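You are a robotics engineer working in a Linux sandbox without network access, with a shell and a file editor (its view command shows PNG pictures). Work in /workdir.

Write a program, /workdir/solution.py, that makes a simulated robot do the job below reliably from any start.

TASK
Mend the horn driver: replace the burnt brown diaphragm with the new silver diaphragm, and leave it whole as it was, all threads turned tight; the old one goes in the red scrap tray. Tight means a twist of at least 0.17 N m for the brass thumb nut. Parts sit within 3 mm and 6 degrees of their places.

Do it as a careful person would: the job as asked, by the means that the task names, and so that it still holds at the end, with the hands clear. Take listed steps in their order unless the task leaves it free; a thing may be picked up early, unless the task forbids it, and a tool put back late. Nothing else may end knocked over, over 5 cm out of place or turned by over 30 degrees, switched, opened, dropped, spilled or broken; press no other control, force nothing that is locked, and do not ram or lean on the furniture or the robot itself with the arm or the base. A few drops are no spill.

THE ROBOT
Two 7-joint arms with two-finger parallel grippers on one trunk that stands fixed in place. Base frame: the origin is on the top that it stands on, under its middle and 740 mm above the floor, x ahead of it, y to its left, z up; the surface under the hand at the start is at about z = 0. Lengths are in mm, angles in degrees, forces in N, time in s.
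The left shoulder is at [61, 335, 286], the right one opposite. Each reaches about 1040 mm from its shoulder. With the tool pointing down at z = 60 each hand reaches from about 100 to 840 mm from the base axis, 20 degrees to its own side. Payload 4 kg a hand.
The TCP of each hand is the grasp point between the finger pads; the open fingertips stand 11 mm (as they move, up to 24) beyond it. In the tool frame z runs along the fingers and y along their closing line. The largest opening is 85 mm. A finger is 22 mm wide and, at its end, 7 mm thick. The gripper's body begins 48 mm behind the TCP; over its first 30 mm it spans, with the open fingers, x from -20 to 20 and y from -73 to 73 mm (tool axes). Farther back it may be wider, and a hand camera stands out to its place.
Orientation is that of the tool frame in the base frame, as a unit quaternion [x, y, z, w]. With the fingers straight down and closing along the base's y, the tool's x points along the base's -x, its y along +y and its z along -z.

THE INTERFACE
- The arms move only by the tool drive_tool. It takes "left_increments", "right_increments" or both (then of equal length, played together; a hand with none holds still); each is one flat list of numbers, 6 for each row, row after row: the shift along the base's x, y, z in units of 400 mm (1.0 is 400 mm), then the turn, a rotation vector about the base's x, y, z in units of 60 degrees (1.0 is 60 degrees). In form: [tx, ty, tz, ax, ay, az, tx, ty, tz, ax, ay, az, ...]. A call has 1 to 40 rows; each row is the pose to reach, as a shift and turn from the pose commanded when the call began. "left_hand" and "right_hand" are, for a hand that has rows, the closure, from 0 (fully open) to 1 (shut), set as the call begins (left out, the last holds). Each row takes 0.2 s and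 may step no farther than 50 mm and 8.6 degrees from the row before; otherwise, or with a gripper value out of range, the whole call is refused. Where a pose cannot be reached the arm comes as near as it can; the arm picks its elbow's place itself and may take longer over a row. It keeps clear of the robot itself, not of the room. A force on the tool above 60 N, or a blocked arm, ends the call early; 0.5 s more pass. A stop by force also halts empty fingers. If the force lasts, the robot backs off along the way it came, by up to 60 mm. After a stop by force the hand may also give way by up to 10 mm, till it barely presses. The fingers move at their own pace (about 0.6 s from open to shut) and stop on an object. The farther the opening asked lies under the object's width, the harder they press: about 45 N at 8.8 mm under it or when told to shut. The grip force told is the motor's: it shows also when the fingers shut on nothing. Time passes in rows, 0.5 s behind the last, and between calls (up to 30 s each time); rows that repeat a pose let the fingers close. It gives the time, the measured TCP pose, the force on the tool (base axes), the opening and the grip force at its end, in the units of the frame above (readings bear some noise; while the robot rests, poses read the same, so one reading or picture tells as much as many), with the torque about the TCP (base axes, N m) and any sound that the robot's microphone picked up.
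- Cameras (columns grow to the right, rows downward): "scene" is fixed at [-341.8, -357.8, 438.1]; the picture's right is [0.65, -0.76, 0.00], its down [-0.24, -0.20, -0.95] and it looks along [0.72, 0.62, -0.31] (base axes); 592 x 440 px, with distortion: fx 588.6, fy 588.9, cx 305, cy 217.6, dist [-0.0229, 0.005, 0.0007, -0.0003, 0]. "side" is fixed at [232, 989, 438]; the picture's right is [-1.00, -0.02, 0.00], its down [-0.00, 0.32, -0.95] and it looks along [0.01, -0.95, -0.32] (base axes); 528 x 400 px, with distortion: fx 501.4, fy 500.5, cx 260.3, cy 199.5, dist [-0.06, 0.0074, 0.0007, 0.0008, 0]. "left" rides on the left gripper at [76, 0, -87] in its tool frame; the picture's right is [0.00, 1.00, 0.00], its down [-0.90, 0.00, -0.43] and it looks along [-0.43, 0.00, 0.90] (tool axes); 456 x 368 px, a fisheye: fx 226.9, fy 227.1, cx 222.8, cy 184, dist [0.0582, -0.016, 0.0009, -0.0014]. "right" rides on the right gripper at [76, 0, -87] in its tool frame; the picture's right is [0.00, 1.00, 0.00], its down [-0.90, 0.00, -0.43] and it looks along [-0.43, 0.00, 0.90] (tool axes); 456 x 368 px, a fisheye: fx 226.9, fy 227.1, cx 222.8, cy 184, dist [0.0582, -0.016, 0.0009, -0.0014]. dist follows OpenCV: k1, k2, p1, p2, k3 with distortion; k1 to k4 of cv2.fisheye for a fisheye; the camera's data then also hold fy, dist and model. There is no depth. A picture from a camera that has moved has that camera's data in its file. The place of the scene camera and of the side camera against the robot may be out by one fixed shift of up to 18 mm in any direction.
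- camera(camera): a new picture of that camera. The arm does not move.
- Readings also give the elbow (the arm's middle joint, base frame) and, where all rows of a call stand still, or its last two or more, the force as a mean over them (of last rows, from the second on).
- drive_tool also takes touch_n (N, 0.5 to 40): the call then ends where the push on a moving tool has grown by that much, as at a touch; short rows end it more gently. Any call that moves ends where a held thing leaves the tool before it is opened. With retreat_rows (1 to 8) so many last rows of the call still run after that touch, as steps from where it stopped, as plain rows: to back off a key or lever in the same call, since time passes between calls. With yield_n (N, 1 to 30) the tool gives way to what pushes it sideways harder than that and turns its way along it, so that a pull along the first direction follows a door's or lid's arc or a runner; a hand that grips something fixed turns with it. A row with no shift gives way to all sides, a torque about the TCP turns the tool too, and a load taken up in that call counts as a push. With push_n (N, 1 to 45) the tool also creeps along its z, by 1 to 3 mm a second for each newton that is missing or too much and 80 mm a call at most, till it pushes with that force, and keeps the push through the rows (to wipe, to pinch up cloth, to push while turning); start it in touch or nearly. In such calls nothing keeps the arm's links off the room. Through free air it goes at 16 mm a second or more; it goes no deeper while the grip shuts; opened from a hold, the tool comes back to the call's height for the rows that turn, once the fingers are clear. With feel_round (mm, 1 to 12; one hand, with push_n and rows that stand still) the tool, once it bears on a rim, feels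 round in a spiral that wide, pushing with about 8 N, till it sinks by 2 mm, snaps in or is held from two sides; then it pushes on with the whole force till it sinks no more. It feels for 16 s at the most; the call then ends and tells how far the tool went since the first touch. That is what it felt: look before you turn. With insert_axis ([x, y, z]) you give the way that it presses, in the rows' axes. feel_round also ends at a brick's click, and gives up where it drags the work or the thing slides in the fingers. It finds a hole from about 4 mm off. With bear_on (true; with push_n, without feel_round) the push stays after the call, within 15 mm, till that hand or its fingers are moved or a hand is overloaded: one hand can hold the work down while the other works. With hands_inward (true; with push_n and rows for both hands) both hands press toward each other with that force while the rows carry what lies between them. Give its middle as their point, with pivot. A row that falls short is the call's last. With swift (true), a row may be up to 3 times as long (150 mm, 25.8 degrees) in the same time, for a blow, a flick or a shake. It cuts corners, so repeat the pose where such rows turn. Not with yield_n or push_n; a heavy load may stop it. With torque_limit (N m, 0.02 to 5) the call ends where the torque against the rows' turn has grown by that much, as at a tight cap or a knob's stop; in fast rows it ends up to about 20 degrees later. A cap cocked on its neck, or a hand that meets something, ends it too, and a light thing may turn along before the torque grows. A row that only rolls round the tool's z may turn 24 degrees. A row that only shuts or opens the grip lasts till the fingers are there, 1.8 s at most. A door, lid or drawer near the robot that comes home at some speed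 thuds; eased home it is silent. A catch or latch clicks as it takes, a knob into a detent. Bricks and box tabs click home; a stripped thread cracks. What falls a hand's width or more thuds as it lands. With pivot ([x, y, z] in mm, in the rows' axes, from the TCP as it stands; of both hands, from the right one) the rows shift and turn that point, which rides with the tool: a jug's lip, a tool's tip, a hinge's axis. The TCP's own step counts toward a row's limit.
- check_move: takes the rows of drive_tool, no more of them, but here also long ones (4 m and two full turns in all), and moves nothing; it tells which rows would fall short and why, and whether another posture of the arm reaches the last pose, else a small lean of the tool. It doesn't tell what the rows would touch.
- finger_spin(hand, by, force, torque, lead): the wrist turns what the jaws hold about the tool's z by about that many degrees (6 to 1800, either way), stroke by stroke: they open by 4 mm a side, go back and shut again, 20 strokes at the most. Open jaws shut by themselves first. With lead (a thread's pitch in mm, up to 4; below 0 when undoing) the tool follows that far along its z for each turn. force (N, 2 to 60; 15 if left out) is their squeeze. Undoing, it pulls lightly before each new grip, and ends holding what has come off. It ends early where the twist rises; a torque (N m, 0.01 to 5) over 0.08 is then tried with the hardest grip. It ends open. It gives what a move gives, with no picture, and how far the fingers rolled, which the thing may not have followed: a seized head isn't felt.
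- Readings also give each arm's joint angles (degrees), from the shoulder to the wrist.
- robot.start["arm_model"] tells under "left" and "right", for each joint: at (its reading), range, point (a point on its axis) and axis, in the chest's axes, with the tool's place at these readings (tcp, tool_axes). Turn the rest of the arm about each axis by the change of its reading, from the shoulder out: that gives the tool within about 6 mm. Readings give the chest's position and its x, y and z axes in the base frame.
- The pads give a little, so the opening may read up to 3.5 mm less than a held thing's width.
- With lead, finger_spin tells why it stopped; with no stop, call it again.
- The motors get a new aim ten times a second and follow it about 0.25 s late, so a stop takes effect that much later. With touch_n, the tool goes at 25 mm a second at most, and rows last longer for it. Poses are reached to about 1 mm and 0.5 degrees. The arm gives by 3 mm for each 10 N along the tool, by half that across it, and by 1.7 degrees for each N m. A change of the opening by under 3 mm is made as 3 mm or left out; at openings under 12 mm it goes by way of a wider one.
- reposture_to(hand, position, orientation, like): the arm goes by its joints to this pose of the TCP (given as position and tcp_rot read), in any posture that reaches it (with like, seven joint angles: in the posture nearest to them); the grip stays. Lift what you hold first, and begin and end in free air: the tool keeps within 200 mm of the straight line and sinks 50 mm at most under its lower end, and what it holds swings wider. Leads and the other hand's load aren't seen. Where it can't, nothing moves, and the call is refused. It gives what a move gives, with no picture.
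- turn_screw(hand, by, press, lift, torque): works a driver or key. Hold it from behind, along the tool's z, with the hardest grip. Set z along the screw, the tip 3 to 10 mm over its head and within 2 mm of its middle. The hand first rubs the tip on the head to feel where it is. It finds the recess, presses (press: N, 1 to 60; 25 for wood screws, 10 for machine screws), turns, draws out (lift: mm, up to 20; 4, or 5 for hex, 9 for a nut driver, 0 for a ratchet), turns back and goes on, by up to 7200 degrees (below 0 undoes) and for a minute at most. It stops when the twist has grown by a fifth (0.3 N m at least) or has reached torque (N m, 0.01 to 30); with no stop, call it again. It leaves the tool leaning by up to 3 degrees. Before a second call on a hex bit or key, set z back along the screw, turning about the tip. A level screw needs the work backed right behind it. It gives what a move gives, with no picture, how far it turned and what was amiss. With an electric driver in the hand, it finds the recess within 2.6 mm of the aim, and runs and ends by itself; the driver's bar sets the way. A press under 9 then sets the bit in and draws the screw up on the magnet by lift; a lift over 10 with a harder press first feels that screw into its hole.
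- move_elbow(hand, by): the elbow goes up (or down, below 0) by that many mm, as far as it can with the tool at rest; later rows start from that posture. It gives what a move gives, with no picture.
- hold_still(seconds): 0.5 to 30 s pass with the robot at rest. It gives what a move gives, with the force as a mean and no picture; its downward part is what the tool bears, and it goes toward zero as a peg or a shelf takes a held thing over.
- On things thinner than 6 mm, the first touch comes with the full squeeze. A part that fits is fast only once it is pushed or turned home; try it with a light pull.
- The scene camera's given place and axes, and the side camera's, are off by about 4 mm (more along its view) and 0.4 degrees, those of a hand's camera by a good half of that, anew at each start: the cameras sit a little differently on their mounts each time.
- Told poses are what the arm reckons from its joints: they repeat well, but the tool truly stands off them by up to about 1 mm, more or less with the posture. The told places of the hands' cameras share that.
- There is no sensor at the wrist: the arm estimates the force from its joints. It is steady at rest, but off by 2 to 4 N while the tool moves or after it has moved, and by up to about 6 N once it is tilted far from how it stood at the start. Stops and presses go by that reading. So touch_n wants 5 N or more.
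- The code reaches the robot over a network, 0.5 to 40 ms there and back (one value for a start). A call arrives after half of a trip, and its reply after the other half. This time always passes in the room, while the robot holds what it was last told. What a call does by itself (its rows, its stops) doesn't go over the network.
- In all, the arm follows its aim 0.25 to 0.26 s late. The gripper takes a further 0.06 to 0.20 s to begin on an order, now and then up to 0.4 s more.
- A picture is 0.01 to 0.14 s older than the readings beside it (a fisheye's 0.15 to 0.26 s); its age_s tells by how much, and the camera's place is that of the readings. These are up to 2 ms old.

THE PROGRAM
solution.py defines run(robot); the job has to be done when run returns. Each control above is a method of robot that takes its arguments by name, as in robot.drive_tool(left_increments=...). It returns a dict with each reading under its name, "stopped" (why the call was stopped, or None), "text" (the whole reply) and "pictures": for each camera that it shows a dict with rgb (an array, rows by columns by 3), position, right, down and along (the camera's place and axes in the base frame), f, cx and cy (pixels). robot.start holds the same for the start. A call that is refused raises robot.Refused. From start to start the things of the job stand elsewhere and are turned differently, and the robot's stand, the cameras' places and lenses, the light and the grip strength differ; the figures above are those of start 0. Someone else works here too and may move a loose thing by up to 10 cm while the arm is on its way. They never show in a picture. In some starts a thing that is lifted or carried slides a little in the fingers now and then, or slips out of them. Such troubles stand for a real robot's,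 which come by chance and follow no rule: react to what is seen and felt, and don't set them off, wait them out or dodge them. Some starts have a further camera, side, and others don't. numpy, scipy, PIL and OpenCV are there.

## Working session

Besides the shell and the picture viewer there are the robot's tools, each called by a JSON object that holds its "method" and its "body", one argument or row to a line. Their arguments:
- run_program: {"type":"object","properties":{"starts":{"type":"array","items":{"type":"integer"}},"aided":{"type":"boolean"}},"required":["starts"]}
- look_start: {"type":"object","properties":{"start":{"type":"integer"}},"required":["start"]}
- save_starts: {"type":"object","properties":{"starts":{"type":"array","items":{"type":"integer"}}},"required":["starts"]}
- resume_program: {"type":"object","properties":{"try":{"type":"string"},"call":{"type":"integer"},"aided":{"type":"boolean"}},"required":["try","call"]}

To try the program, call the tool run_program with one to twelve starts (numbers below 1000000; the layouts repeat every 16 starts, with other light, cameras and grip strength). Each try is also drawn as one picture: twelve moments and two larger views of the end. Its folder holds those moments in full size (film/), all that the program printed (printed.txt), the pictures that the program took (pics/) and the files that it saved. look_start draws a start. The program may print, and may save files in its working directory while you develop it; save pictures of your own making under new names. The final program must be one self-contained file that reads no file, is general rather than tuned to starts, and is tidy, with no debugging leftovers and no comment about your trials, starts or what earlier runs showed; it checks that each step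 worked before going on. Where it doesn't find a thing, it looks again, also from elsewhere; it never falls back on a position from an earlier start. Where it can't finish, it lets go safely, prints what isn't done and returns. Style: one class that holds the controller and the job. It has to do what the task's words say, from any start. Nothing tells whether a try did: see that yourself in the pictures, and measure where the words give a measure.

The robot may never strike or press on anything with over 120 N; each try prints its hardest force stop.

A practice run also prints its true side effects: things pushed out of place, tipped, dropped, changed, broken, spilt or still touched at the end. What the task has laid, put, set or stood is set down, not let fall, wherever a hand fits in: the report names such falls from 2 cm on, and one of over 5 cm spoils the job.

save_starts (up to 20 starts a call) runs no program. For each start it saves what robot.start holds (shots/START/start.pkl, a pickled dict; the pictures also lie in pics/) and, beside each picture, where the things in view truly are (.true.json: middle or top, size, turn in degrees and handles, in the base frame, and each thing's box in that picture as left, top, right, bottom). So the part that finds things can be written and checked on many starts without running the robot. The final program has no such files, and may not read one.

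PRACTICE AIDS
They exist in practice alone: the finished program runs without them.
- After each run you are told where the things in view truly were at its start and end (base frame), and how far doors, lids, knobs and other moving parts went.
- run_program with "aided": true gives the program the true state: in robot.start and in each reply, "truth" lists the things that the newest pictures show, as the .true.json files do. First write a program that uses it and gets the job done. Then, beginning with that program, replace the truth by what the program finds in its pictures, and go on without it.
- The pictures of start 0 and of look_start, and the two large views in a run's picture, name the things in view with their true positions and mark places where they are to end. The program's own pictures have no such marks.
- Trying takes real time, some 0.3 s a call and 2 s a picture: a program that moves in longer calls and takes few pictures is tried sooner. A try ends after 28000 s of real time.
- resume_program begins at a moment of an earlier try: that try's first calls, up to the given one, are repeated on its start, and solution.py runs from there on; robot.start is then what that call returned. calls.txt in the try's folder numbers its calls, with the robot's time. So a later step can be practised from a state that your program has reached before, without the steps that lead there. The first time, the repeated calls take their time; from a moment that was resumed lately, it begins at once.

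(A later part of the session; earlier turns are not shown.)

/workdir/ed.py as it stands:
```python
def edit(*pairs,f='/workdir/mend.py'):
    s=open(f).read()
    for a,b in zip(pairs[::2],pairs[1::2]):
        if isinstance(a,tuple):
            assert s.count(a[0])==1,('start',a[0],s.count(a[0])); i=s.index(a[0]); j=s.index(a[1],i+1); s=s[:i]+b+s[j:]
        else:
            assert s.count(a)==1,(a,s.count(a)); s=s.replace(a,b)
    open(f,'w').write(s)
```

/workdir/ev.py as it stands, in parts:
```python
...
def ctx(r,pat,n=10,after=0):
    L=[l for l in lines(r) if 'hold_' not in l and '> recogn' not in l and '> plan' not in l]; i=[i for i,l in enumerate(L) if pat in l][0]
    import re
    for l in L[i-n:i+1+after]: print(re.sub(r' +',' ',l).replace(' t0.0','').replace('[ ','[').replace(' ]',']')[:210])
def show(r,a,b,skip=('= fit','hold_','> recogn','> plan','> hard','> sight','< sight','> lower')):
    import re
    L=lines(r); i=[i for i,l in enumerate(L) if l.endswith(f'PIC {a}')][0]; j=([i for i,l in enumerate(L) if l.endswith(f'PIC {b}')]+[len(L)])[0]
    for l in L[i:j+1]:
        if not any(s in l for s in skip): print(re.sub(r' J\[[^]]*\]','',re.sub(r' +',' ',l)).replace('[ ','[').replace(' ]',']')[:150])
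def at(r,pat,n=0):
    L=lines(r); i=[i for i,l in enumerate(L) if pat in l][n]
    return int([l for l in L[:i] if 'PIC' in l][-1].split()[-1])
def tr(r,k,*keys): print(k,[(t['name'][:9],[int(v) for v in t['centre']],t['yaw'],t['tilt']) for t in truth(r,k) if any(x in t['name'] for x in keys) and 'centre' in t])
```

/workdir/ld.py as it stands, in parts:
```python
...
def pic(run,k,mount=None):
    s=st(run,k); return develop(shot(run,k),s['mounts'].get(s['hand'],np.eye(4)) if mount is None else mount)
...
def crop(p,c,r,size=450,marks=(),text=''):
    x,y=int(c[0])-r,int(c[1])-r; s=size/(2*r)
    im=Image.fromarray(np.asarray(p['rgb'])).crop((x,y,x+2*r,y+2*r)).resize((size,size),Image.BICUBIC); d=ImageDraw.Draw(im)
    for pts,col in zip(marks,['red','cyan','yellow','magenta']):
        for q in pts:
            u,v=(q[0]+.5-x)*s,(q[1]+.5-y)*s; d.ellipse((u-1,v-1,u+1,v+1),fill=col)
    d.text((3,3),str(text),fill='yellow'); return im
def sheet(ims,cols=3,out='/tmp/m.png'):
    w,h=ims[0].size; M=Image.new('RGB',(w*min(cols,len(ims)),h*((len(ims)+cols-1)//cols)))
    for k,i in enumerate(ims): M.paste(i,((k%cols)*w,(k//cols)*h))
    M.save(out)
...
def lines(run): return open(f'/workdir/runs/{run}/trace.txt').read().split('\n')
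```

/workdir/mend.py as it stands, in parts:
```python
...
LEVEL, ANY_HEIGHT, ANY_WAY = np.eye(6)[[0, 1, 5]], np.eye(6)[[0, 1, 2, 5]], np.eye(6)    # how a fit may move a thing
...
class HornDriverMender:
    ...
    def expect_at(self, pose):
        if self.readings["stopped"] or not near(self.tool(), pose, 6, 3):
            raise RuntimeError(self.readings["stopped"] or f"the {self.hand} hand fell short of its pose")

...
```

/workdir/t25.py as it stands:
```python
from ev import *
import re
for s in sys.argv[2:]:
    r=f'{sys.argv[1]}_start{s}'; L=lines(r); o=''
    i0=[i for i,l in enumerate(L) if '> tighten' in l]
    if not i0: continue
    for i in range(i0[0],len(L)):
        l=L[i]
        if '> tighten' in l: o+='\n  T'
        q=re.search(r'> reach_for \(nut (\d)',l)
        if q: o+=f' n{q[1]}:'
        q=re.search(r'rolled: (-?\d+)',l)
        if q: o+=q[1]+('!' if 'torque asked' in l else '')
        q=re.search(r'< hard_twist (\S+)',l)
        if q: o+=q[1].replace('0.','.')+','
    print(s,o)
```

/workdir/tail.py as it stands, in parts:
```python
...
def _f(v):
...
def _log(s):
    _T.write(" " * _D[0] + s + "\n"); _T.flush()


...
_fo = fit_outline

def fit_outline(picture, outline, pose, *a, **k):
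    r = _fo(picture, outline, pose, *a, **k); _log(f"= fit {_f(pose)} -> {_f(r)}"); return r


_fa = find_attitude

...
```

```bash
cd /workdir; cat runs/019_start73/printed.txt | cut -c1-150 | head -8; python - <<'E'
from ev import *
ctx('019_start73','STOP stopped in row',3) if 0 else None
L=lines('019_start73'); i=[i for i,l in enumerate(L) if 'blocked' in l][0]
import re
for l in [l for l in L[i-60:i+8] if 'hold_' not in l and '= fit' not in l and 'recogn' not in l]: print(re.sub(r' +',' ',l)[:200])
E
```

```text
DROP old diaphragm 80
Hitch in 'put the old diaphragm in the tray': the old diaphragm is not in the fingers
Hitch in 'put the old diaphragm in the tray': stopped in row 13 (left hand): the arm was blocked (upper arm on something outside); the commanded pose 
DROP old diaphragm 95
Hitch in 'put the old diaphragm in the tray': the old diaphragm is not in the fingers
Hitch in 'put the old diaphragm in the tray': stopped in row 2 (left hand): the arm was blocked (upper arm on something outside); the commanded pose i
Hitch in 'put the old diaphragm in the tray': stopped in row 2 (left hand): the arm was blocked (upper arm on something outside); the commanded pose i
Hitch in 'put the old diaphragm in the tray': stopped in row 2 (left hand): the arm was blocked (upper arm on something outside); the commanded pose i
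 #501 1587s move_ <371.4 -264.0 64.7 h-19.5 t0.3> F[1.1 2. 2.5] Tz-0.11 w56.0 g21.2 J[ 26 28 19 129 -21 26 -10] {'by': 200}
 #503 PIC 91
 > set_down (<442.5 -290.0 0.0 h-60.0 t0.0>)
 #504 1590s drive <442.2 -290.3 65.1 h-20.5 t0.2> F[-0.7 1.2 0.6] Tz-0.07 w56.0 g21.2 J[ 20 32 20 118 -20 33 -7] 
 #505 1591s move_ <442.2 -290.2 65.3 h-20.5 t0.2> F[-0.8 1.3 0.6] Tz-0.07 w56.0 g21.3 J[ 20 32 20 118 -20 33 -7] {'by': 200}
 > lower (<442.5 -290.0 20.2 h-20.0 t0.0>)
 #506 1596s drive <443.0 -290.3 23.6 h-20.5 t0.2> F[-0.4 0.4 6.4] Tz-0.3 w56.0 g21.3 J[ 17 38 16 119 -23 26 -5] {'touch_n': 7}
 #507 1597s drive <443.0 -290.4 23.7 h-20.5 t0.2> F[0.1 0.9 2.3] Tz-0.29 w56.0 g21.4 J[ 17 38 16 119 -22 26 -5] {'touch_n': 7} STOP stopped in row 2 (right hand): the force on the tool changed by as m
 < lower 3.45
 > release ()
 #508 1599s drive <443.0 -290.4 23.6 h-20.5 t0.2> F[0.2 0.9 1.9] Tz-0.29 w66.4 g0.0 J[ 17 38 16 119 -22 26 -5] {'right_hand': 0.22352941176470587}
 #509 1600s drive <442.8 -289.8 38.2 h-20.5 t0.2> F[-0.2 -0.7 -1.1] Tz-0.13 w66.4 g0.1 J[ 18 36 18 118 -21 28 -6] 
 > sight (old diaphragm)
 #510 1602s drive <366.8 -298.1 70.6 h5.8 t0.4> F[-0.3 0.5 1. ] Tz-0.23 w66.4 g0.0 J[ 15 25 12 131 -12 24 12] 
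 #512 PIC 92
 < sight pic
 > reach_for (old diaphragm, fn)
 > plan (old diaphragm, (<978.7 29.8 4.0 h0.0 t0.0>, <978.7 29.8 4.0 h30.0 t0.0>, <978.7 29.8 4.0 h60.0 t0.0>, <978.7 29.8 4.0 h90.0 t0.0>, <978.7 29.8 4.0 h120.0 t0.0>, <978.7 29.8 4.0 h150.0 t0.0>))
 < plan {hand=left grasp=<-9.4 0.0 24.2 h-0.0 t53.0> goal=<978.7 29.8 4.0 h-30.0 t0.0> direct=True}
 > rest ()
 #513 1612s drive <378.5 -279.3 499.5 h9.2 t23.0> F[0.4 0.5 0.5] Tz-0.15 w66.4 g0.1 J[ 25 -14 10 87 4 84 -4] 
 #514 1615s drive <377.6 -273.5 632.8 h9.7 t29.8> F[ 0.2 -1.8 -0.5] Tz-0.12 w66.4 g0.0 J[ 24 -10 9 60 4 100 -4] 
 > sight (old diaphragm, <438.2 -282.6 24.2 h-60.1 t53.0>)
 #515 1620s drive <421.9 30.5 264.6 h-40.8 t44.0> F[-0.5 -2.7 1. ] Tz0.24 w69.2 g0.1 J[ 24 4 -15 130 -15 2 17] 
 #516 1623s drive <355.1 -139.0 61.4 h-60.8 t53.3> F[-0.9 -2.1 1.5] Tz0.12 w69.2 g0.0 J[ 37 53 -25 132 -7 -56 25] 
 #517 1625s move_ <355.2 -138.9 61.3 h-60.6 t53.3> F[-1.3 -2.9 0.9] Tz0.25 w69.2 g0.0 J[ 46 51 -14 133 -2 -55 13] {'by': 200}
 #519 PIC 93
 < sight pic
 #520 1629s drive <439.6 -283.7 60.7 h-59.3 t52.9> F[-0.4 -2.4 0.7] Tz0.07 w69.2 g0.1 J[ 50 55 -12 100 -6 -28 14] 
 #521 1631s drive <439.6 -283.7 60.6 h-59.3 t52.9> F[-0.3 -2.4 0.6] Tz0.05 w69.2 g0.1 J[ 50 55 -12 100 -6 -28 14] {'left_hand': 0.19999999999999996}
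 #523 PIC 94
 > home_in (<439.8 -283.6 41.7 h-60.1 t53.0>)
 #524 1633s drive <444.0 -281.1 51.2 h-60.5 t53.2> F[ 1.1 -2.4 1. ] Tz-0.08 w69.2 g0.0 J[ 49 56 -12 100 -4 -29 15] {'touch_n': 15}
 #525 1634s drive <440.5 -282.4 46.6 h-60.5 t53.2> F[ 0.6 -1.6 1.3] Tz-0.11 w69.2 g0.1 J[ 50 57 -12 100 -5 -30 15] 
 #526 1635s drive <440.4 -284.0 41.9 h-60.5 t53.2> F[ 0. -1.9 1.9] Tz0.07 w69.2 g0.0 J[ 50 58 -11 100 -5 -30 15] 
 > lower (<439.8 -283.6 24.2 h-60.1 t53.0>)
 #527 1638s drive <440.1 -283.7 24.4 h-60.5 t53.2> F[-0.6 -3. 2.2] Tz0.17 w69.2 g0.1 J[ 50 60 -11 100 -4 -32 15] {'touch_n': 7}
 < lower 0.23
 < reach_for {hand=left grasp=<-9.4 0.0 24.2 h-0.0 t53.0> goal=<978.7 29.8 4.0 h-30.0 t0.0> direct=True}
 #528 1640s drive <440.2 -283.7 24.4 h-60.4 t53.2> F[-0.5 -3. 2.7] Tz0.23 w56.0 g20.9 J[ 50 60 -11 100 -4 -32 15] {'left_hand': 0.4}
 > lift_out (old diaphragm, <-9.4 0.0 24.2 h-0.0 t53.0>)
 #530 PIC 95
 #531 1642s drive <440.4 -284.1 34.0 h-60.5 t53.2> F[-1.1 -2.7 0.6] Tz0.14 w56.0 g21.1 J[ 50 59 -11 100 -5 -31 15] 
 > sight (tray, <970.6 34.5 28.2 h-30.0 t53.0>)
 #532 1647s drive <629.9 10.5 137.3 h-42.1 t52.8> F[-1.4 -3.1 0.6] Tz0.35 w56.0 g20.4 J[ 7 43 -21 112 17 -23 7] 
 #533 1650s drive <627.6 101.7 295.4 h-48.7 t57.8> F[ 0. -44. 23.9] Tz2.81 w56.0 g21.1 J[-26 29 -49 113 35 -7 -1] STOP stopped in row 13 (left hand): the arm was blocked (upper arm on something outsid
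 ! sight stopped in row 13 (left hand): the arm was blocked (upper arm on something outside); the commanded pose is now the measured one
! scrap stopped in row 13 (left hand): the arm was blocked (upper arm on something outside); the commanded pose is now the measured one
> set_aside ()
 #534 1653s drive <573.8 57.9 341.7 h-86.1 t57.2> F[-5.6 -9.2 3.8] Tz0.77 w56.0 g21.2 J[-33 24 -65 114 46 1 7] STOP stopped in row 1 (left hand): the arm was blocked (upper arm on something outside); 
 DROP old diaphragm <573.8 57.9 341.7 h-86.1 t57.2>
 #535 1654s drive <578.4 65.9 336.8 h-84.2 t56.6> F[-1.4 -3.7 -0.6] Tz0.44 w67.6 g0.0 J[-33 24 -64 113 45 2 6] {'left_hand': 0.19999999999999996} STOP stopped in row 1 (left hand): the arm was blocked
```

View /workdir/runs/019_start73/film.png

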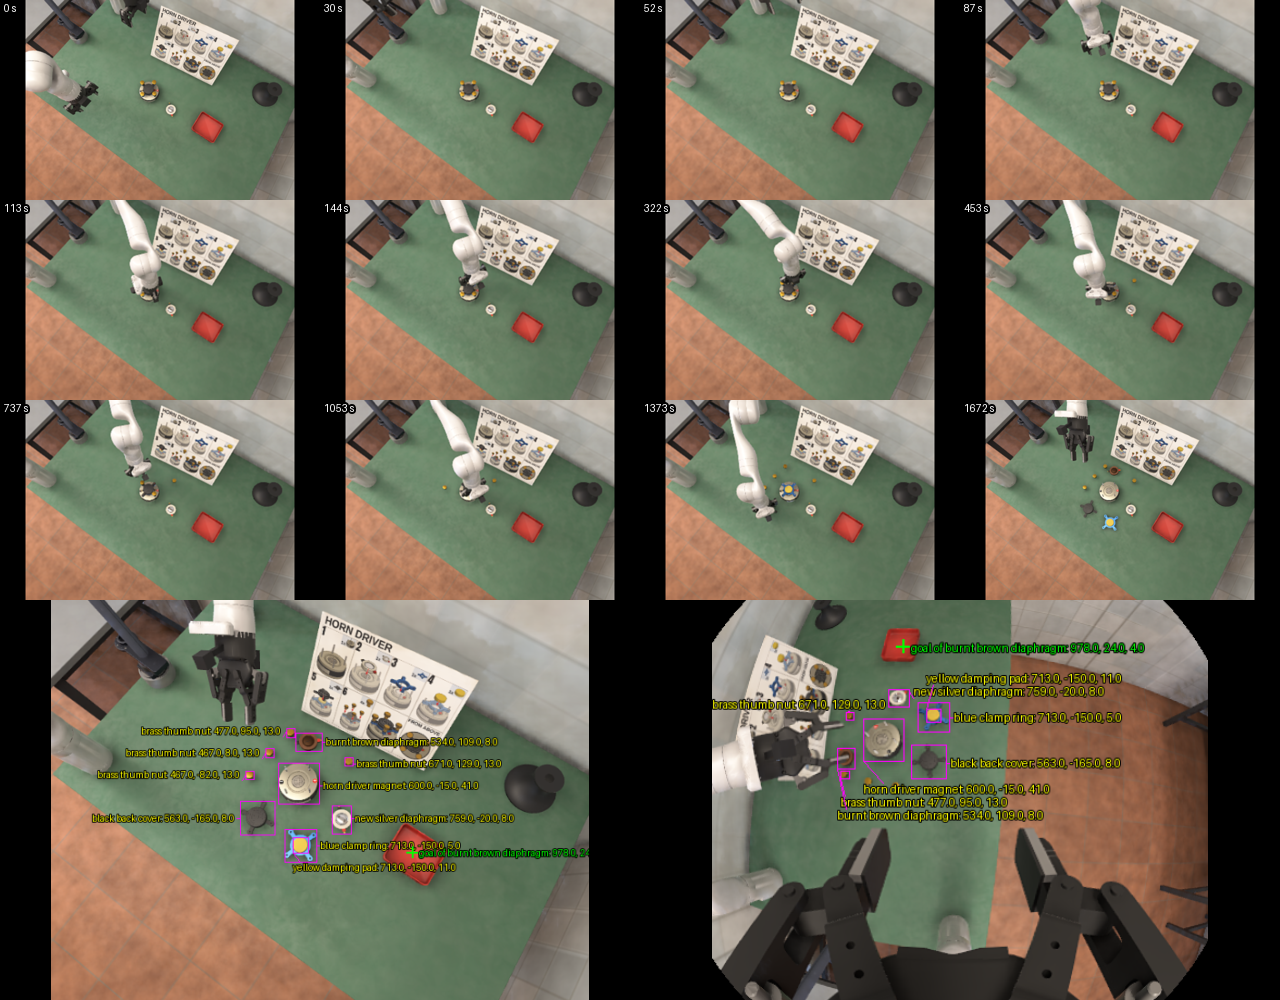

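```bash
cd /workdir && python - <<'E'
from ev import *
import re
L=lines('019_start64'); I=[i for i,l in enumerate(L) if 'fell short' in l and l.startswith('!')]
for i,n in zip(I[:3],(40,14,14)):
  for l in [l for l in L[i-n:i+1] if 'hold_' not in l and '= fit' not in l and 'recogn' not in l]: print(re.sub(r' +',' ',l)[:200])
  print()
E
```

```text
> sight (new diaphragm)
 #530 1618s drive <316.7 180.2 70.3 h63.2 t0.3> F[ 0.9 0.1 -1.3] Tz0.02 w50.8 g0.1 J[ 71 49 14 77 -13 56 9] 
 #532 PIC 87
 > search (new diaphragm)
 #533 1623s drive <333.9 214.5 282.4 h63.1 t0.3> F[ 0.6 0.4 -0.7] Tz0.14 w50.8 g0.0 J[ 69 45 16 45 -11 92 5] 
 ! search the right hand fell short of its pose
! sight the right hand fell short of its pose

> sight (new diaphragm)
 #539 1638s drive <317.2 180.1 70.4 h63.2 t0.3> F[-1.4 -1.1 -1.8] Tz0.06 w50.8 g0.1 J[ 70 49 13 78 -12 55 9] 
 #541 PIC 90
 > search (new diaphragm)
 #542 1643s drive <333.2 214.5 280.5 h63.1 t0.1> F[ 0.4 0.2 -1.6] Tz0.17 w50.8 g0.0 J[ 69 45 15 45 -10 91 5] 
 ! search the right hand fell short of its pose
! sight the right hand fell short of its pose

> sight (new diaphragm)
 #548 1658s drive <317.0 180.9 70.7 h63.2 t0.2> F[-0.5 0.1 -0.7] Tz0.01 w50.8 g0.0 J[ 71 49 14 77 -13 55 10] 
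 #550 PIC 93
 > search (new diaphragm)
 #551 1663s drive <333.9 214.7 279.7 h63.3 t0.3> F[ 1.9 -0.1 -1.4] Tz-0.05 w50.8 g0.0 J[ 68 45 14 45 -10 92 5] 
 ! search the right hand fell short of its pose
! sight the right hand fell short of its pose
```

```bash
cd /workdir && python - <<'E'
from ev import *
r='019_start64'
show(r,84,88,skip=('hold_',))
ims=[]
for k in (85,86,87):
    tr(r,k,'new','nut'); p=pic(r,k); ims.append(Image.fromarray(p['rgb']))
r='019_start66'
k0=at(r,'not in the fingers'); print(k0); show(r,k0,k0+7,skip=('hold_',))
for k in (k0+3,k0+4,k0+5,k0+6,k0+7,k0+8):
    tr(r,k,'new','nut'); p=pic(r,k); ims.append(Image.fromarray(p['rgb']))
sheet(ims)
E
```

```text
 #519 PIC 84
 = fit <353.3 287.5 0.0 h83.6 t0.0> -> (<353.8 287.6 0.0 h88.1 t0.0>, 0.61)
 #520 1596s drive <353.3 287.5 33.7 h43.4 t0.3> F[-0.1 -0.3 -2.2] Tz-0.08 w55.7 g22.3 
 #521 1597s drive <354.0 282.6 64.5 h48.3 t0.3> F[1.3 0.3 -0.5] Tz0.28 w55.7 g22.6 
 DROP new diaphragm <354.0 282.6 64.5 h48.3 t0.3>
 #522 1599s drive <350.8 248.1 66.0 h80.1 t0.6> F[1.4 -0.8 -0.7] Tz0.27 w68.7 g0.1 {'right_hand': 0.19999999999999996}
 #524 1602s drive <350.8 248.4 65.9 h80.0 t0.6> F[1.5 -0.2 -0.4] Tz0.19 w50.8 g0.1 {'right_hand': 0.4}
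 ! bring_to_seat the new diaphragm is not in the fingers
! install the new diaphragm is not in the fingers
> is_seated (new diaphragm)
 > sight (driver)
 #525 1606s drive <169.9 57.7 153.2 h74.3 t0.3> F[-0.5 0.9 -1.8] Tz0.17 w50.8 g0.1 
 #527 PIC 85
 > recognise (pic, driver, False)
 = fit <190.4 131.1 0.0 h0.0 t0.0> -> (<190.3 130.9 0.0 h0.3 t0.0>, 0.80)
 = fit <190.3 130.9 0.0 h-115.7 t0.0> -> (<190.4 130.8 0.0 h-115.1 t0.0>, 0.99)
 < recognise <190.4 130.8 0.0 h-115.1 t0.0>
 < sight pic
 = fit <190.4 130.8 44.0 h-115.1 t0.0> -> (<190.1 130.8 44.0 h-111.9 t0.0>, 0.62)
< is_seated False
#529 PIC 86
> recognise (pic, new diaphragm)
 = fit <187.9 125.8 52.0 h-115.1 t28.0> -> (<190.8 126.4 55.8 h-117.1 t13.0>, 0.50)
 = fit <192.9 133.3 46.0 h-115.1 t28.0> -> (<191.7 132.5 42.0 h-116.3 t16.3>, 0.66)
 = fit <187.9 128.3 58.0 h-130.1 t27.9> -> (<188.6 128.1 58.8 h-129.2 t30.7>, 0.62)
 = fit <187.9 128.3 64.0 h-130.1 t27.9> -> (<188.6 128.0 59.5 h-128.8 t31.4>, 0.61)
 = fit <190.4 125.8 52.0 h-134.7 t27.9> -> (<190.9 126.6 54.6 h-135.5 t22.1>, 0.65)
 = fit <187.9 125.8 52.0 h-108.6 t28.0> -> (<190.9 126.3 59.7 h-107.0 t25.0>, 0.53)
 = fit <187.9 128.3 46.0 h-127.4 t14.0> -> (<189.4 128.5 47.3 h-129.1 t22.1>, 0.65)
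 = fit <190.4 125.8 64.0 h-108.6 t28.0> -> (<190.7 127.0 60.2 h-108.5 t33.9>, 0.68)
 = fit <190.4 125.8 64.0 h-102.1 t27.9> -> (<191.2 127.1 60.9 h-103.3 t34.1>, 0.61)
 = fit <190.4 133.3 52.0 h-95.6 t27.9> -> (<190.5 132.1 47.8 h-97.5 t13.5>, 0.77)
 = fit <192.9 128.3 52.0 h-127.1 t0.0> -> (<192.5 129.6 53.6 h-125.8 t4.8>, 0.64)
 = fit <187.9 135.8 46.0 h-106.4 t27.9> -> (<188.3 134.6 45.3 h-105.4 t34.9>, 0.64)
 = fit <190.4 128.3 52.0 h-120.3 t14.0> -> (<192.7 128.3 53.6 h-122.1 t3.7>, 0.64)
 = fit <190.4 130.8 46.0 h-115.1 t0.0> -> (<190.1 131.1 46.4 h-112.2 t4.5>, 0.72)
 = fit <190.4 125.8 52.0 h-109.0 t14.0> -> (<191.9 127.0 54.4 h-108.2 t12.7>, 0.64)
 = fit <187.9 128.3 46.0 h-108.6 t28.0> -> (<189.5 128.2 47.6 h-108.1 t24.9>, 0.66)
 = fit <170.4 118.3 46.0 h-93.9 t27.8> -> (<169.8 119.2 45.7 h-94.2 t19.2>, 0.32)
 = fit <190.4 128.3 46.0 h-122.0 t14.0> -> (<191.1 128.2 47.5 h-121.8 t23.6>, 0.73)
 = fit <192.9 128.3 58.0 h-136.3 t27.8> -> (<192.8 128.6 59.6 h-137.0 t23.0>, 0.62)
 = fit <192.9 128.3 58.0 h-117.7 t28.0> -> (<193.6 128.4 55.3 h-117.9 t29.2>, 0.66)
 = fit <190.4 130.8 46.0 h-136.8 t27.9> -> (<190.5 130.2 44.4 h-135.6 t18.9>, 0.66)
 = fit <187.9 128.3 46.0 h-121.3 t14.0> -> (<189.7 129.2 47.5 h-119.6 t13.0>, 0.78)
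 = fit <190.4 128.3 46.0 h-102.9 t14.0> -> (<188.9 130.6 48.5 h-101.0 t15.3>, 0.61)
 = fit <190.4 130.8 46.0 h-121.1 t0.0> -> (<189.8 131.2 46.6 h-121.1 t5.5>, 0.80)
 = fit <187.9 128.3 58.0 h-117.7 t28.0> -> (<188.7 127.3 59.8 h-120.4 t34.2>, 0.62)
 = fit <190.4 128.3 46.0 h-134.0 t13.9> -> (<190.3 128.2 47.6 h-134.6 t23.7>, 0.72)
 = fit <192.9 128.3 52.0 h-121.1 t0.0> -> (<192.8 129.3 53.4 h-122.7 t3.2>, 0.65)
 = fit <190.4 130.8 46.0 h-116.0 t14.0> -> (<190.0 131.1 43.3 h-114.4 t15.8>, 0.70)
 = fit <190.4 130.8 46.0 h-127.4 t14.0> -> (<190.9 132.0 48.6 h-127.1 t17.4>, 0.73)
 = fit <192.9 130.8 58.0 h-141.2 t27.8> -> (<192.8 131.3 59.0 h-139.4 t30.6>, 0.65)
 = fit <190.4 128.3 46.0 h-110.0 t14.0> -> (<191.2 128.4 47.5 h-108.1 t23.8>, 0.70)
 = fit <192.9 130.8 58.0 h-128.2 t27.9> -> (<192.9 131.9 61.5 h-126.8 t33.1>, 0.64)
 = fit <192.9 130.8 58.0 h-108.6 t28.0> -> (<192.5 130.4 55.5 h-107.8 t29.9>, 0.59)
 = fit <187.9 128.3 46.0 h-114.3 t14.0> -> (<188.8 129.1 43.2 h-116.3 t7.3>, 0.65)
 = fit <192.9 128.3 46.0 h-114.3 t14.0> -> (<192.5 129.5 53.7 h-115.8 t4.4>, 0.65)
 = fit <190.4 128.3 46.0 h-118.7 t28.0> -> (<191.0 128.3 47.4 h-119.9 t24.2>, 0.66)
 = fit <190.4 130.8 46.0 h-133.5 t13.9> -> (<190.7 130.3 46.6 h-134.5 t4.4>, 0.72)
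 = fit <192.9 133.3 46.0 h-121.7 t28.0> -> (<191.6 132.7 42.2 h-120.3 t16.0>, 0.73)
 = fit <167.9 120.8 46.0 h-100.2 t27.9> -> (<168.4 122.4 44.8 h-100.8 t19.7>, 0.41)
 = fit <187.9 128.3 46.0 h-115.1 t14.0> -> (<189.1 128.6 43.0 h-116.3 t11.4>, 0.64)
 = fit <187.9 130.8 46.0 h-121.1 t14.0> -> (<189.0 131.2 47.5 h-121.0 t10.2>, 0.78)
 = fit <192.9 130.8 58.0 h-115.1 t28.0> -> (<192.8 131.4 59.8 h-115.4 t29.0>, 0.65)
 = fit <190.4 130.8 46.0 h-122.0 t14.0> -> (<190.1 131.0 43.0 h-123.5 t13.5>, 0.74)
 = fit <192.9 130.8 58.0 h-121.3 t14.0> -> (<193.1 131.2 59.1 h-121.0 t16.9>, 0.62)
 = fit <190.4 130.8 46.0 h-130.8 t27.9> -> (<190.8 129.6 47.4 h-133.2 t16.8>, 0.68)
 = fit <192.9 130.8 58.0 h-102.1 t27.9> -> (<192.5 130.5 55.7 h-102.1 t30.4>, 0.58)
 = fit <192.9 128.3 52.0 h-126.3 t14.0> -> (<193.0 127.3 56.3 h-126.4 t11.6>, 0.61)
 = fit <187.9 128.3 46.0 h-133.5 t13.9> -> (<189.2 128.6 47.5 h-134.5 t22.2>, 0.69)
 = fit <190.4 130.8 46.0 h-109.0 t14.0> -> (<191.4 130.1 47.7 h-108.0 t10.2>, 0.77)
 = fit <190.4 130.8 46.0 h-124.8 t28.0> -> (<190.5 130.3 44.4 h-123.2 t19.8>, 0.66)
 = fit <187.9 128.3 58.0 h-123.9 t27.9> -> (<188.6 128.3 58.1 h-124.8 t29.1>, 0.62)
 = fit <192.9 130.8 58.0 h-121.7 t28.0> -> (<192.7 131.5 59.4 h-123.8 t31.4>, 0.64)
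 = fit <190.4 128.3 46.0 h-116.0 t14.0> -> (<190.2 129.5 47.0 h-116.5 t8.7>, 0.77)
 = fit <192.9 128.3 52.0 h-114.3 t14.0> -> (<192.9 130.3 54.6 h-116.0 t15.0>, 0.54)
 = fit <190.4 130.8 46.0 h-102.9 t14.0> -> (<190.2 131.3 46.4 h-105.4 t5.2>, 0.72)
 = fit <192.9 133.3 46.0 h-128.2 t27.9> -> (<191.5 132.9 42.3 h-129.9 t15.4>, 0.73)
 = fit <192.9 128.3 46.0 h-120.3 t14.0> -> (<192.5 129.7 54.0 h-122.1 t6.9>, 0.65)
 = fit <187.9 128.3 64.0 h-123.9 t27.9> -> (<188.9 128.0 59.2 h-125.1 t29.5>, 0.65)
 = fit <190.4 125.8 58.0 h-141.2 t27.8> -> (<190.9 126.5 54.8 h-140.3 t20.1>, 0.55)
 = fit <190.4 130.8 46.0 h-96.8 t13.9> -> (<190.8 130.4 46.6 h-97.7 t5.4>, 0.77)
 = fit <187.9 128.3 46.0 h-120.3 t14.0> -> (<188.7 129.0 42.2 h-118.0 t14.7>, 0.69)
 = fit <192.9 133.3 46.0 h-141.2 t27.8> -> (<192.3 132.4 47.7 h-140.7 t27.3>, 0.65)
 = fit <190.4 125.8 58.0 h-134.7 t27.9> -> (<190.6 126.5 54.4 h-133.4 t20.2>, 0.59)
 = fit <192.9 133.3 46.0 h-134.7 t27.9> -> (<191.5 132.9 42.1 h-135.6 t16.3>, 0.68)
 = fit <190.4 125.8 52.0 h-115.1 t14.0> -> (<191.2 126.6 54.8 h-114.7 t14.4>, 0.64)
 = fit <167.9 120.8 46.0 h-108.6 t28.0> -> (<168.3 121.4 41.3 h-106.6 t17.4>, 0.42)
 = fit <190.4 128.3 46.0 h-112.6 t28.0> -> (<191.4 128.4 47.4 h-113.8 t24.1>, 0.74)
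 = fit <190.4 130.8 46.0 h-121.3 t14.0> -> (<190.2 130.0 46.6 h-119.5 t4.8>, 0.81)
 = fit <190.4 125.8 58.0 h-102.1 t27.9> -> (<191.3 127.1 60.7 h-104.2 t33.7>, 0.59)
 = fit <190.4 125.8 58.0 h-108.6 t28.0> -> (<190.4 126.9 60.1 h-106.2 t34.4>, 0.61)
 = fit <190.4 128.3 46.0 h-93.9 t27.8> -> (<191.5 128.6 47.9 h-95.1 t25.4>, 0.73)
 = fit <190.4 130.8 46.0 h-115.1 t14.0> -> (<190.6 129.9 46.7 h-115.7 t6.0>, 0.77)
 = fit <190.4 128.3 46.0 h-100.2 t27.9> -> (<191.6 128.6 47.7 h-101.3 t24.2>, 0.76)
 = fit <192.9 128.3 52.0 h-120.3 t14.0> -> (<192.6 128.9 52.9 h-121.9 t3.8>, 0.61)
 = fit <190.4 128.3 46.0 h-106.4 t27.9> -> (<191.5 128.4 47.7 h-107.7 t23.8>, 0.73)
 = fit <190.4 125.8 58.0 h-115.1 t28.0> -> (<190.4 126.9 59.7 h-114.6 t34.2>, 0.62)
 = fit <190.4 125.8 52.0 h-127.4 t14.0> -> (<190.4 126.6 54.1 h-126.7 t21.3>, 0.62)
 = fit <190.4 125.8 58.0 h-128.2 t27.9> -> (<191.1 126.6 55.0 h-126.9 t21.9>, 0.73)
 = fit <190.4 125.8 52.0 h-121.3 t14.0> -> (<191.4 126.7 54.2 h-121.5 t14.0>, 0.62)
 = fit <190.4 125.8 58.0 h-121.7 t28.0> -> (<191.0 126.7 55.1 h-121.6 t23.4>, 0.68)
> sight (new diaphragm)
 #530 1618s drive <316.7 180.2 70.3 h63.2 t0.3> F[0.9 0.1 -1.3] Tz0.02 w50.8 g0.1 
 #532 PIC 87
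 > recognise (pic, new diaphragm, False)
 = fit <347.6 279.6 0.0 h0.0 t0.0> -> (<349.2 281.0 0.0 h-17.5 t0.0>, 0.73)
 > search (new diaphragm)
 #533 1623s drive <333.9 214.5 282.4 h63.1 t0.3> F[0.6 0.4 -0.7] Tz0.14 w50.8 g0.0 
 ! search the right hand fell short of its pose
! sight the right hand fell short of its pose
> is_seated (new diaphragm)
 > sight (driver)
 #534 1626s drive <169.4 58.0 153.7 h74.6 t0.3> F[0.8 0.3 -1.8] Tz0.1 w50.8 g0.0 
 #536 PIC 88
85 [('new silve', [350, 281, 8], 91.0, 0), ('brass thu', [361, 171, 13], 102.0, 0), ('brass thu', [428, 210, 13], 89.0, 0), ('brass thu', [240, 315, 13], 89.0, 0), ('brass thu', [215, -47, 13], 112.0, 0)]
86 [('new silve', [350, 281, 8], 91.0, 0), ('brass thu', [361, 171, 13], 102.0, 0), ('brass thu', [428, 210, 13], 89.0, 0), ('brass thu', [240, 315, 13], 89.0, 0), ('brass thu', [215, -47, 13], 112.0, 0)]
87 [('new silve', [350, 281, 8], 91.0, 0), ('brass thu', [361, 171, 13], 102.0, 0), ('brass thu', [428, 210, 13], 89.0, 0), ('brass thu', [240, 315, 13], 89.0, 0), ('brass thu', [215, -47, 13], 112.0, 0)]
36
 #195 PIC 36
 = fit <455.9 -81.6 71.0 h-12.9 t0.0> -> (<454.9 -81.4 71.0 h-12.9 t0.0>, 0.47)
 #196 686s drive <455.2 -81.8 130.2 h147.3 t0.4> F[0.3 -0.9 -0.8] Tz-0.13 w22.4 g43.8 
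 > set_aside ()
 #197 688s drive <425.2 -52.5 147.6 h108.2 t0.3> F[1.3 -0.7 -1.] Tz-0.08 w22.4 g43.2 
 #198 690s move_ <425.3 -52.2 147.7 h107.8 t0.2> F[-1.5 -0.7 -0.2] Tz-0.12 w22.4 g43.7 {'by': 200}
 #199 693s drive <390.4 -21.8 102.5 h63.8 t0.2> F[-0.2 -1.9 -0.1] Tz0.08 w22.4 g44.1 
 #200 695s drive <360.6 7.6 90.6 h23.5 t0.1> F[1.2 -1.1 -0.2] Tz0.01 w22.4 g44.0 
 #201 697s drive <336.5 28.9 80.9 h-6.9 t0.1> F[0.2 -1.6 0.3] Tz0.05 w0.0 g35.8 STOP stopped in row 7 (left hand): the held thing left the tool; the c
 ! set_aside the nut 2 is not in the fingers
! unscrew the nut 2 is not in the fingers
> is_seated (nut 2)
 > sight (driver)
 #202 700s drive <437.9 -6.3 153.3 h-41.6 t0.1> F[-0.3 -0.2 0.3] Tz-0.04 w0.0 g35.8 
 #203 701s move_ <437.5 -6.6 153.4 h-41.6 t0.3> F[0.4 -0.5 0.5] Tz-0.02 w0.0 g35.7 {'by': 200}
 #205 PIC 37
 > recognise (pic, driver, False)
 = fit <494.2 -57.4 0.0 h0.0 t0.0> -> (<494.6 -57.8 0.0 h0.2 t0.0>, 0.76)
 = fit <494.6 -57.8 0.0 h-12.8 t0.0> -> (<494.6 -57.7 0.0 h-13.0 t0.0>, 0.98)
 < recognise <494.6 -57.7 0.0 h-13.0 t0.0>
 < sight pic
 = fit <456.0 -81.8 71.0 h-13.0 t0.0> -> (<455.1 -82.9 71.0 h-13.0 t0.0>, 0.11)
< is_seated False
#207 PIC 38
> recognise (pic, nut 2)
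> sight (nut 2)
 #208 707s drive <285.3 84.9 75.0 h-47.4 t0.1> F[0.7 -0.7 1.1] Tz-0.01 w0.0 g35.8 
 #209 708s move_ <285.3 84.8 74.9 h-47.4 t0.1> F[0.7 -0.7 1.1] Tz0.0 w0.0 g35.5 {'by': 200}
 #211 PIC 39
 > recognise (pic, nut 2, False)
 > search (nut 2)
 #212 713s drive <312.1 55.3 292.8 h-47.4 t0.1> F[0.8 -0.8 0.] Tz-0.15 w0.0 g35.6 
 #213 714s move_ <312.1 55.3 292.6 h-47.4 t0.1> F[0.7 -0.7 -0.1] Tz-0.15 w0.0 g35.7 {'by': 200}
 #215 PIC 40
 #216 720s drive <543.7 128.6 75.8 h-23.0 t0.3> F[-0.7 -1. 1.3] Tz0.04 w0.0 g35.4 
 #217 721s drive <542.7 127.8 75.1 h-23.0 t0.2> F[0.2 -0.1 0.7] Tz0.03 w0.0 g35.6 
 #219 PIC 41
 > recognise (pic, nut 2)
 #220 727s drive <473.0 -27.0 283.0 h-40.2 t0.2> F[0.2 -0.9 -0.4] Tz-0.04 w0.0 g35.6 
 #221 728s drive <468.0 -33.3 292.5 h-41.9 t0.2> F[-0.5 -0.5 -0.2] Tz-0.09 w0.0 g35.7 
 #222 729s move_ <468.0 -33.2 292.4 h-41.9 t0.2> F[-0.4 -0.5 -0.2] Tz-0.09 w0.0 g35.2 {'by': 200}
 #224 PIC 42
 #225 734s drive <409.2 38.0 75.6 h-40.1 t0.3> F[0.2 -0.4 0.] Tz0.05 w0.0 g35.1 
 #227 PIC 43
39 [('new silve', [452, 172, 8], -179.0, 0), ('brass thu', [595, 102, 13], -167.0, 0), ('brass thu', [470, -19, 83], -13.0, 0), ('brass thu', [418, 137, 13], 48.0, 180), ('brass thu', [519, -97, 83], -13.0, 0)]
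40 [('new silve', [452, 172, 8], -179.0, 0), ('brass thu', [595, 102, 13], -167.0, 0), ('brass thu', [470, -19, 83], -13.0, 0), ('brass thu', [418, 137, 13], 48.0, 180), ('brass thu', [519, -97, 83], -13.0, 0)]
41 [('new silve', [452, 172, 8], -179.0, 0), ('brass thu', [595, 102, 13], -167.0, 0), ('brass thu', [470, -19, 83], -13.0, 0), ('brass thu', [418, 137, 13], 48.0, 180), ('brass thu', [519, -97, 83], -13.0, 0)]
42 [('new silve', [452, 172, 8], -179.0, 0), ('brass thu', [595, 102, 13], -167.0, 0), ('brass thu', [470, -19, 83], -13.0, 0), ('brass thu', [418, 137, 13], 48.0, 180), ('brass thu', [519, -97, 83], -13.0, 0)]
43 [('new silve', [452, 172, 8], -179.0, 0), ('brass thu', [595, 102, 13], -167.0, 0), ('brass thu', [470, -19, 83], -13.0, 0), ('brass thu', [418, 137, 13], 48.0, 180), ('brass thu', [519, -97, 83], -13.0, 0)]
44 [('new silve', [452, 172, 8], -179.0, 0), ('brass thu', [595, 102, 13], -167.0, 0), ('brass thu', [470, -19, 83], -13.0, 0), ('brass thu', [418, 137, 13], 48.0, 180), ('brass thu', [519, -97, 83], -13.0, 0)]
```

View /tmp/m.png

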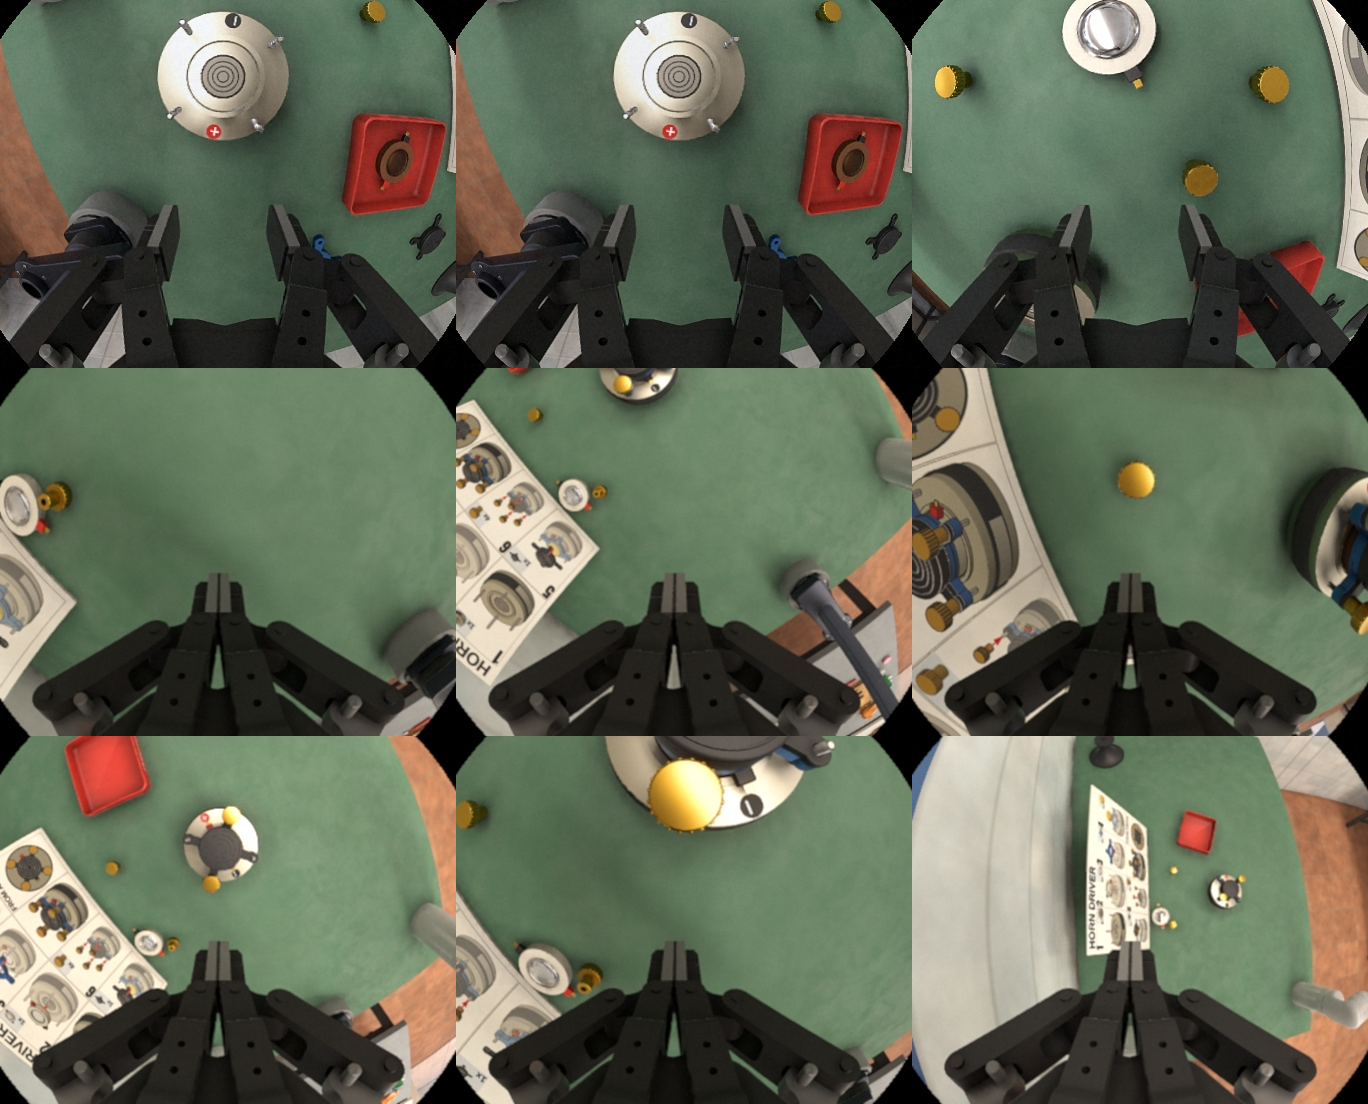

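```bash
cd /workdir && python - <<'E'
from ed import edit
edit('''def fit_outline(picture, outline, pose, *a, **k):
    r = _fo(picture, outline, pose, *a, **k); _log(f"= fit {_f(pose)} -> {_f(r)}"); return r
''','''def fit_outline(picture, outline, pose, *a, **k):
    r = _fo(picture, outline, pose, *a, **k)
    if k.get("freedom") is not ANY_WAY: _log(f"= fit {_f(pose)} -> {_f(r)}")
    return r
''',f='/workdir/tail.py')
from ev import *
ims=[]
for r,ks,keys in (('019_start67',(109,111,112),('ring','pad')),('019_start68',(108,110,111),('cover',)),('019_start77',(80,82,83),('burnt',))):
  for k in ks:
    tr(r,k,*keys); p=pic(r,k); ims.append(Image.fromarray(p['rgb']).crop((0,0,456,250)))
sheet(ims)
E
timeout 100 python t25.py 019 65 69 74 76 78 79
```

```text
109 [('blue clam', [330, 65, 45], -93.0, 38), ('yellow da', [313, -17, 7], 122.0, 180)]
111 [('blue clam', [330, 65, 45], -93.0, 38), ('yellow da', [313, -17, 7], 122.0, 180)]
112 [('blue clam', [330, 65, 45], -93.0, 38), ('yellow da', [313, -17, 7], 122.0, 180)]
108 [('black bac', [346, 128, 8], -88.0, 180)]
110 [('black bac', [346, 128, 8], -88.0, 180)]
111 [('black bac', [346, 128, 8], -88.0, 180)]
80 [('burnt bro', [526, 137, 72], 64.0, 90)]
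82 [('burnt bro', [526, 137, 72], 64.0, 90)]
83 [('burnt bro', [526, 137, 72], 64.0, 90)]
65 
  T n1:150 n2:150 n3:150 n4:150 n1:150 n2:150 n3:150 n4:150 n1:37! n2:11! n3:11! n4:69! n1:.08,.18,.22,.02,.08,.18,-.03,.28, n2:.19,.17,.21,.25, n3:.22,.42, n4:.19,.37,.26, n1:.17,.23,.28, n2:.07,.11,.16,.24,.03,.26, n3:.21,.22, n4:.23,.23, n1:-80 n1:41! n1:11! n1:1! n1:.35,.31, n3:-80 n3:31! n3:8! n3:0! n3:.32,.32,
69 
  T n1:150 n2:150 n3:150 n4:150 n1:150 n2:110! n3:150 n4:110! n1:47! n3:115! n1:.12,.19,.25,.35, n2:.29,.29, n3:.37,.28, n4:.24,.28, n1:.39,.35, n2:.34,.28, n3:.41,.39, n4:.25,.37, n1:-80 n1:31! n1:2! n1:2! n1:.37,.31, n3:-80 n3:42! n3:10! n3:1! n3:.33,.09,
74 
  T n1:150 n2:150 n3:150 n4:150 n1:150 n2:150 n3:110! n4:150 n1:150 n2:13! n4:41! n1:1! n1:.16,.19,.03,.06,.03,.10,.16,.02,
  T n1:0! n2:150 n3:1! n4:11! n2:150 n2:1! n1:.26,.38, n2:.27,.14,.38, n3:.25,.14,.17,.26, n4:.31,.23, n1:.12,.23,.36, n2:.34,.13,.31, n3:.32,.17,.41, n4:.44,.19,.33, n1:-80 n1:1! n1:1! n1:0! n1:.10,.29, n3:-80 n3:38! n3:8! n3:18! n3:.15,.27,
76 
  T n1:150 n2:150 n3:150 n4:150 n1:150 n2:110! n3:150 n4:150 n1:17! n3:11! n4:150 n4:1! n1:.01,.11,.24,.07,.30, n2:.24,.30, n3:.37,.39, n4:.05,.14,.17,.00,.19,.23,.13,.27, n1:.23,.11,.35, n2:.23,.25, n3:.22,.03,.34, n4:.25,.12,.18,.32, n2:-80 n2:42! n2:2! n2:1! n2:.26,.32, n4:-80 n4:28! n4:7! n4:0! n4:.32,.15,
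78 
  T n1:150 n2:150 n3:150 n4:150 n1:150 n2:150 n3:150 n4:150 n1:47! n2:37! n3:150 n4:31! n3:1! n1:.25,.23, n2:.28,.33, n3:.17,.24,.19,.28, n4:.17,.03,.15,.23,.13,.15,.38, n1:.21,.25, n2:.25,.30, n3:.20,.21, n4:.19,.45,.28, n1:-80 n1:38! n1:2! n1:1! n1:.31,.36, n3:-80 n3:0! n3:1! n3:1! n3:.17,.19,
79 
  T n1:150 n2:150 n3:150 n4:150 n1:150 n2:150 n3:150 n4:150 n1:37! n2:58! n3:21! n4:69! n1:.22,.17,.14,.29, n2:.21,.42, n3:.40,.15,.10,.05,.17,.34, n4:.22,.17,.27, n1:.35,.20, n2:.40,.27, n3:.25,.35, n4:.25,.14,.20, n1:-80 n1:41! n1:2! n1:8! n1:.21,.15, n3:-80 n3:0! n3:0! n3:0! n3:.19,.23,
```

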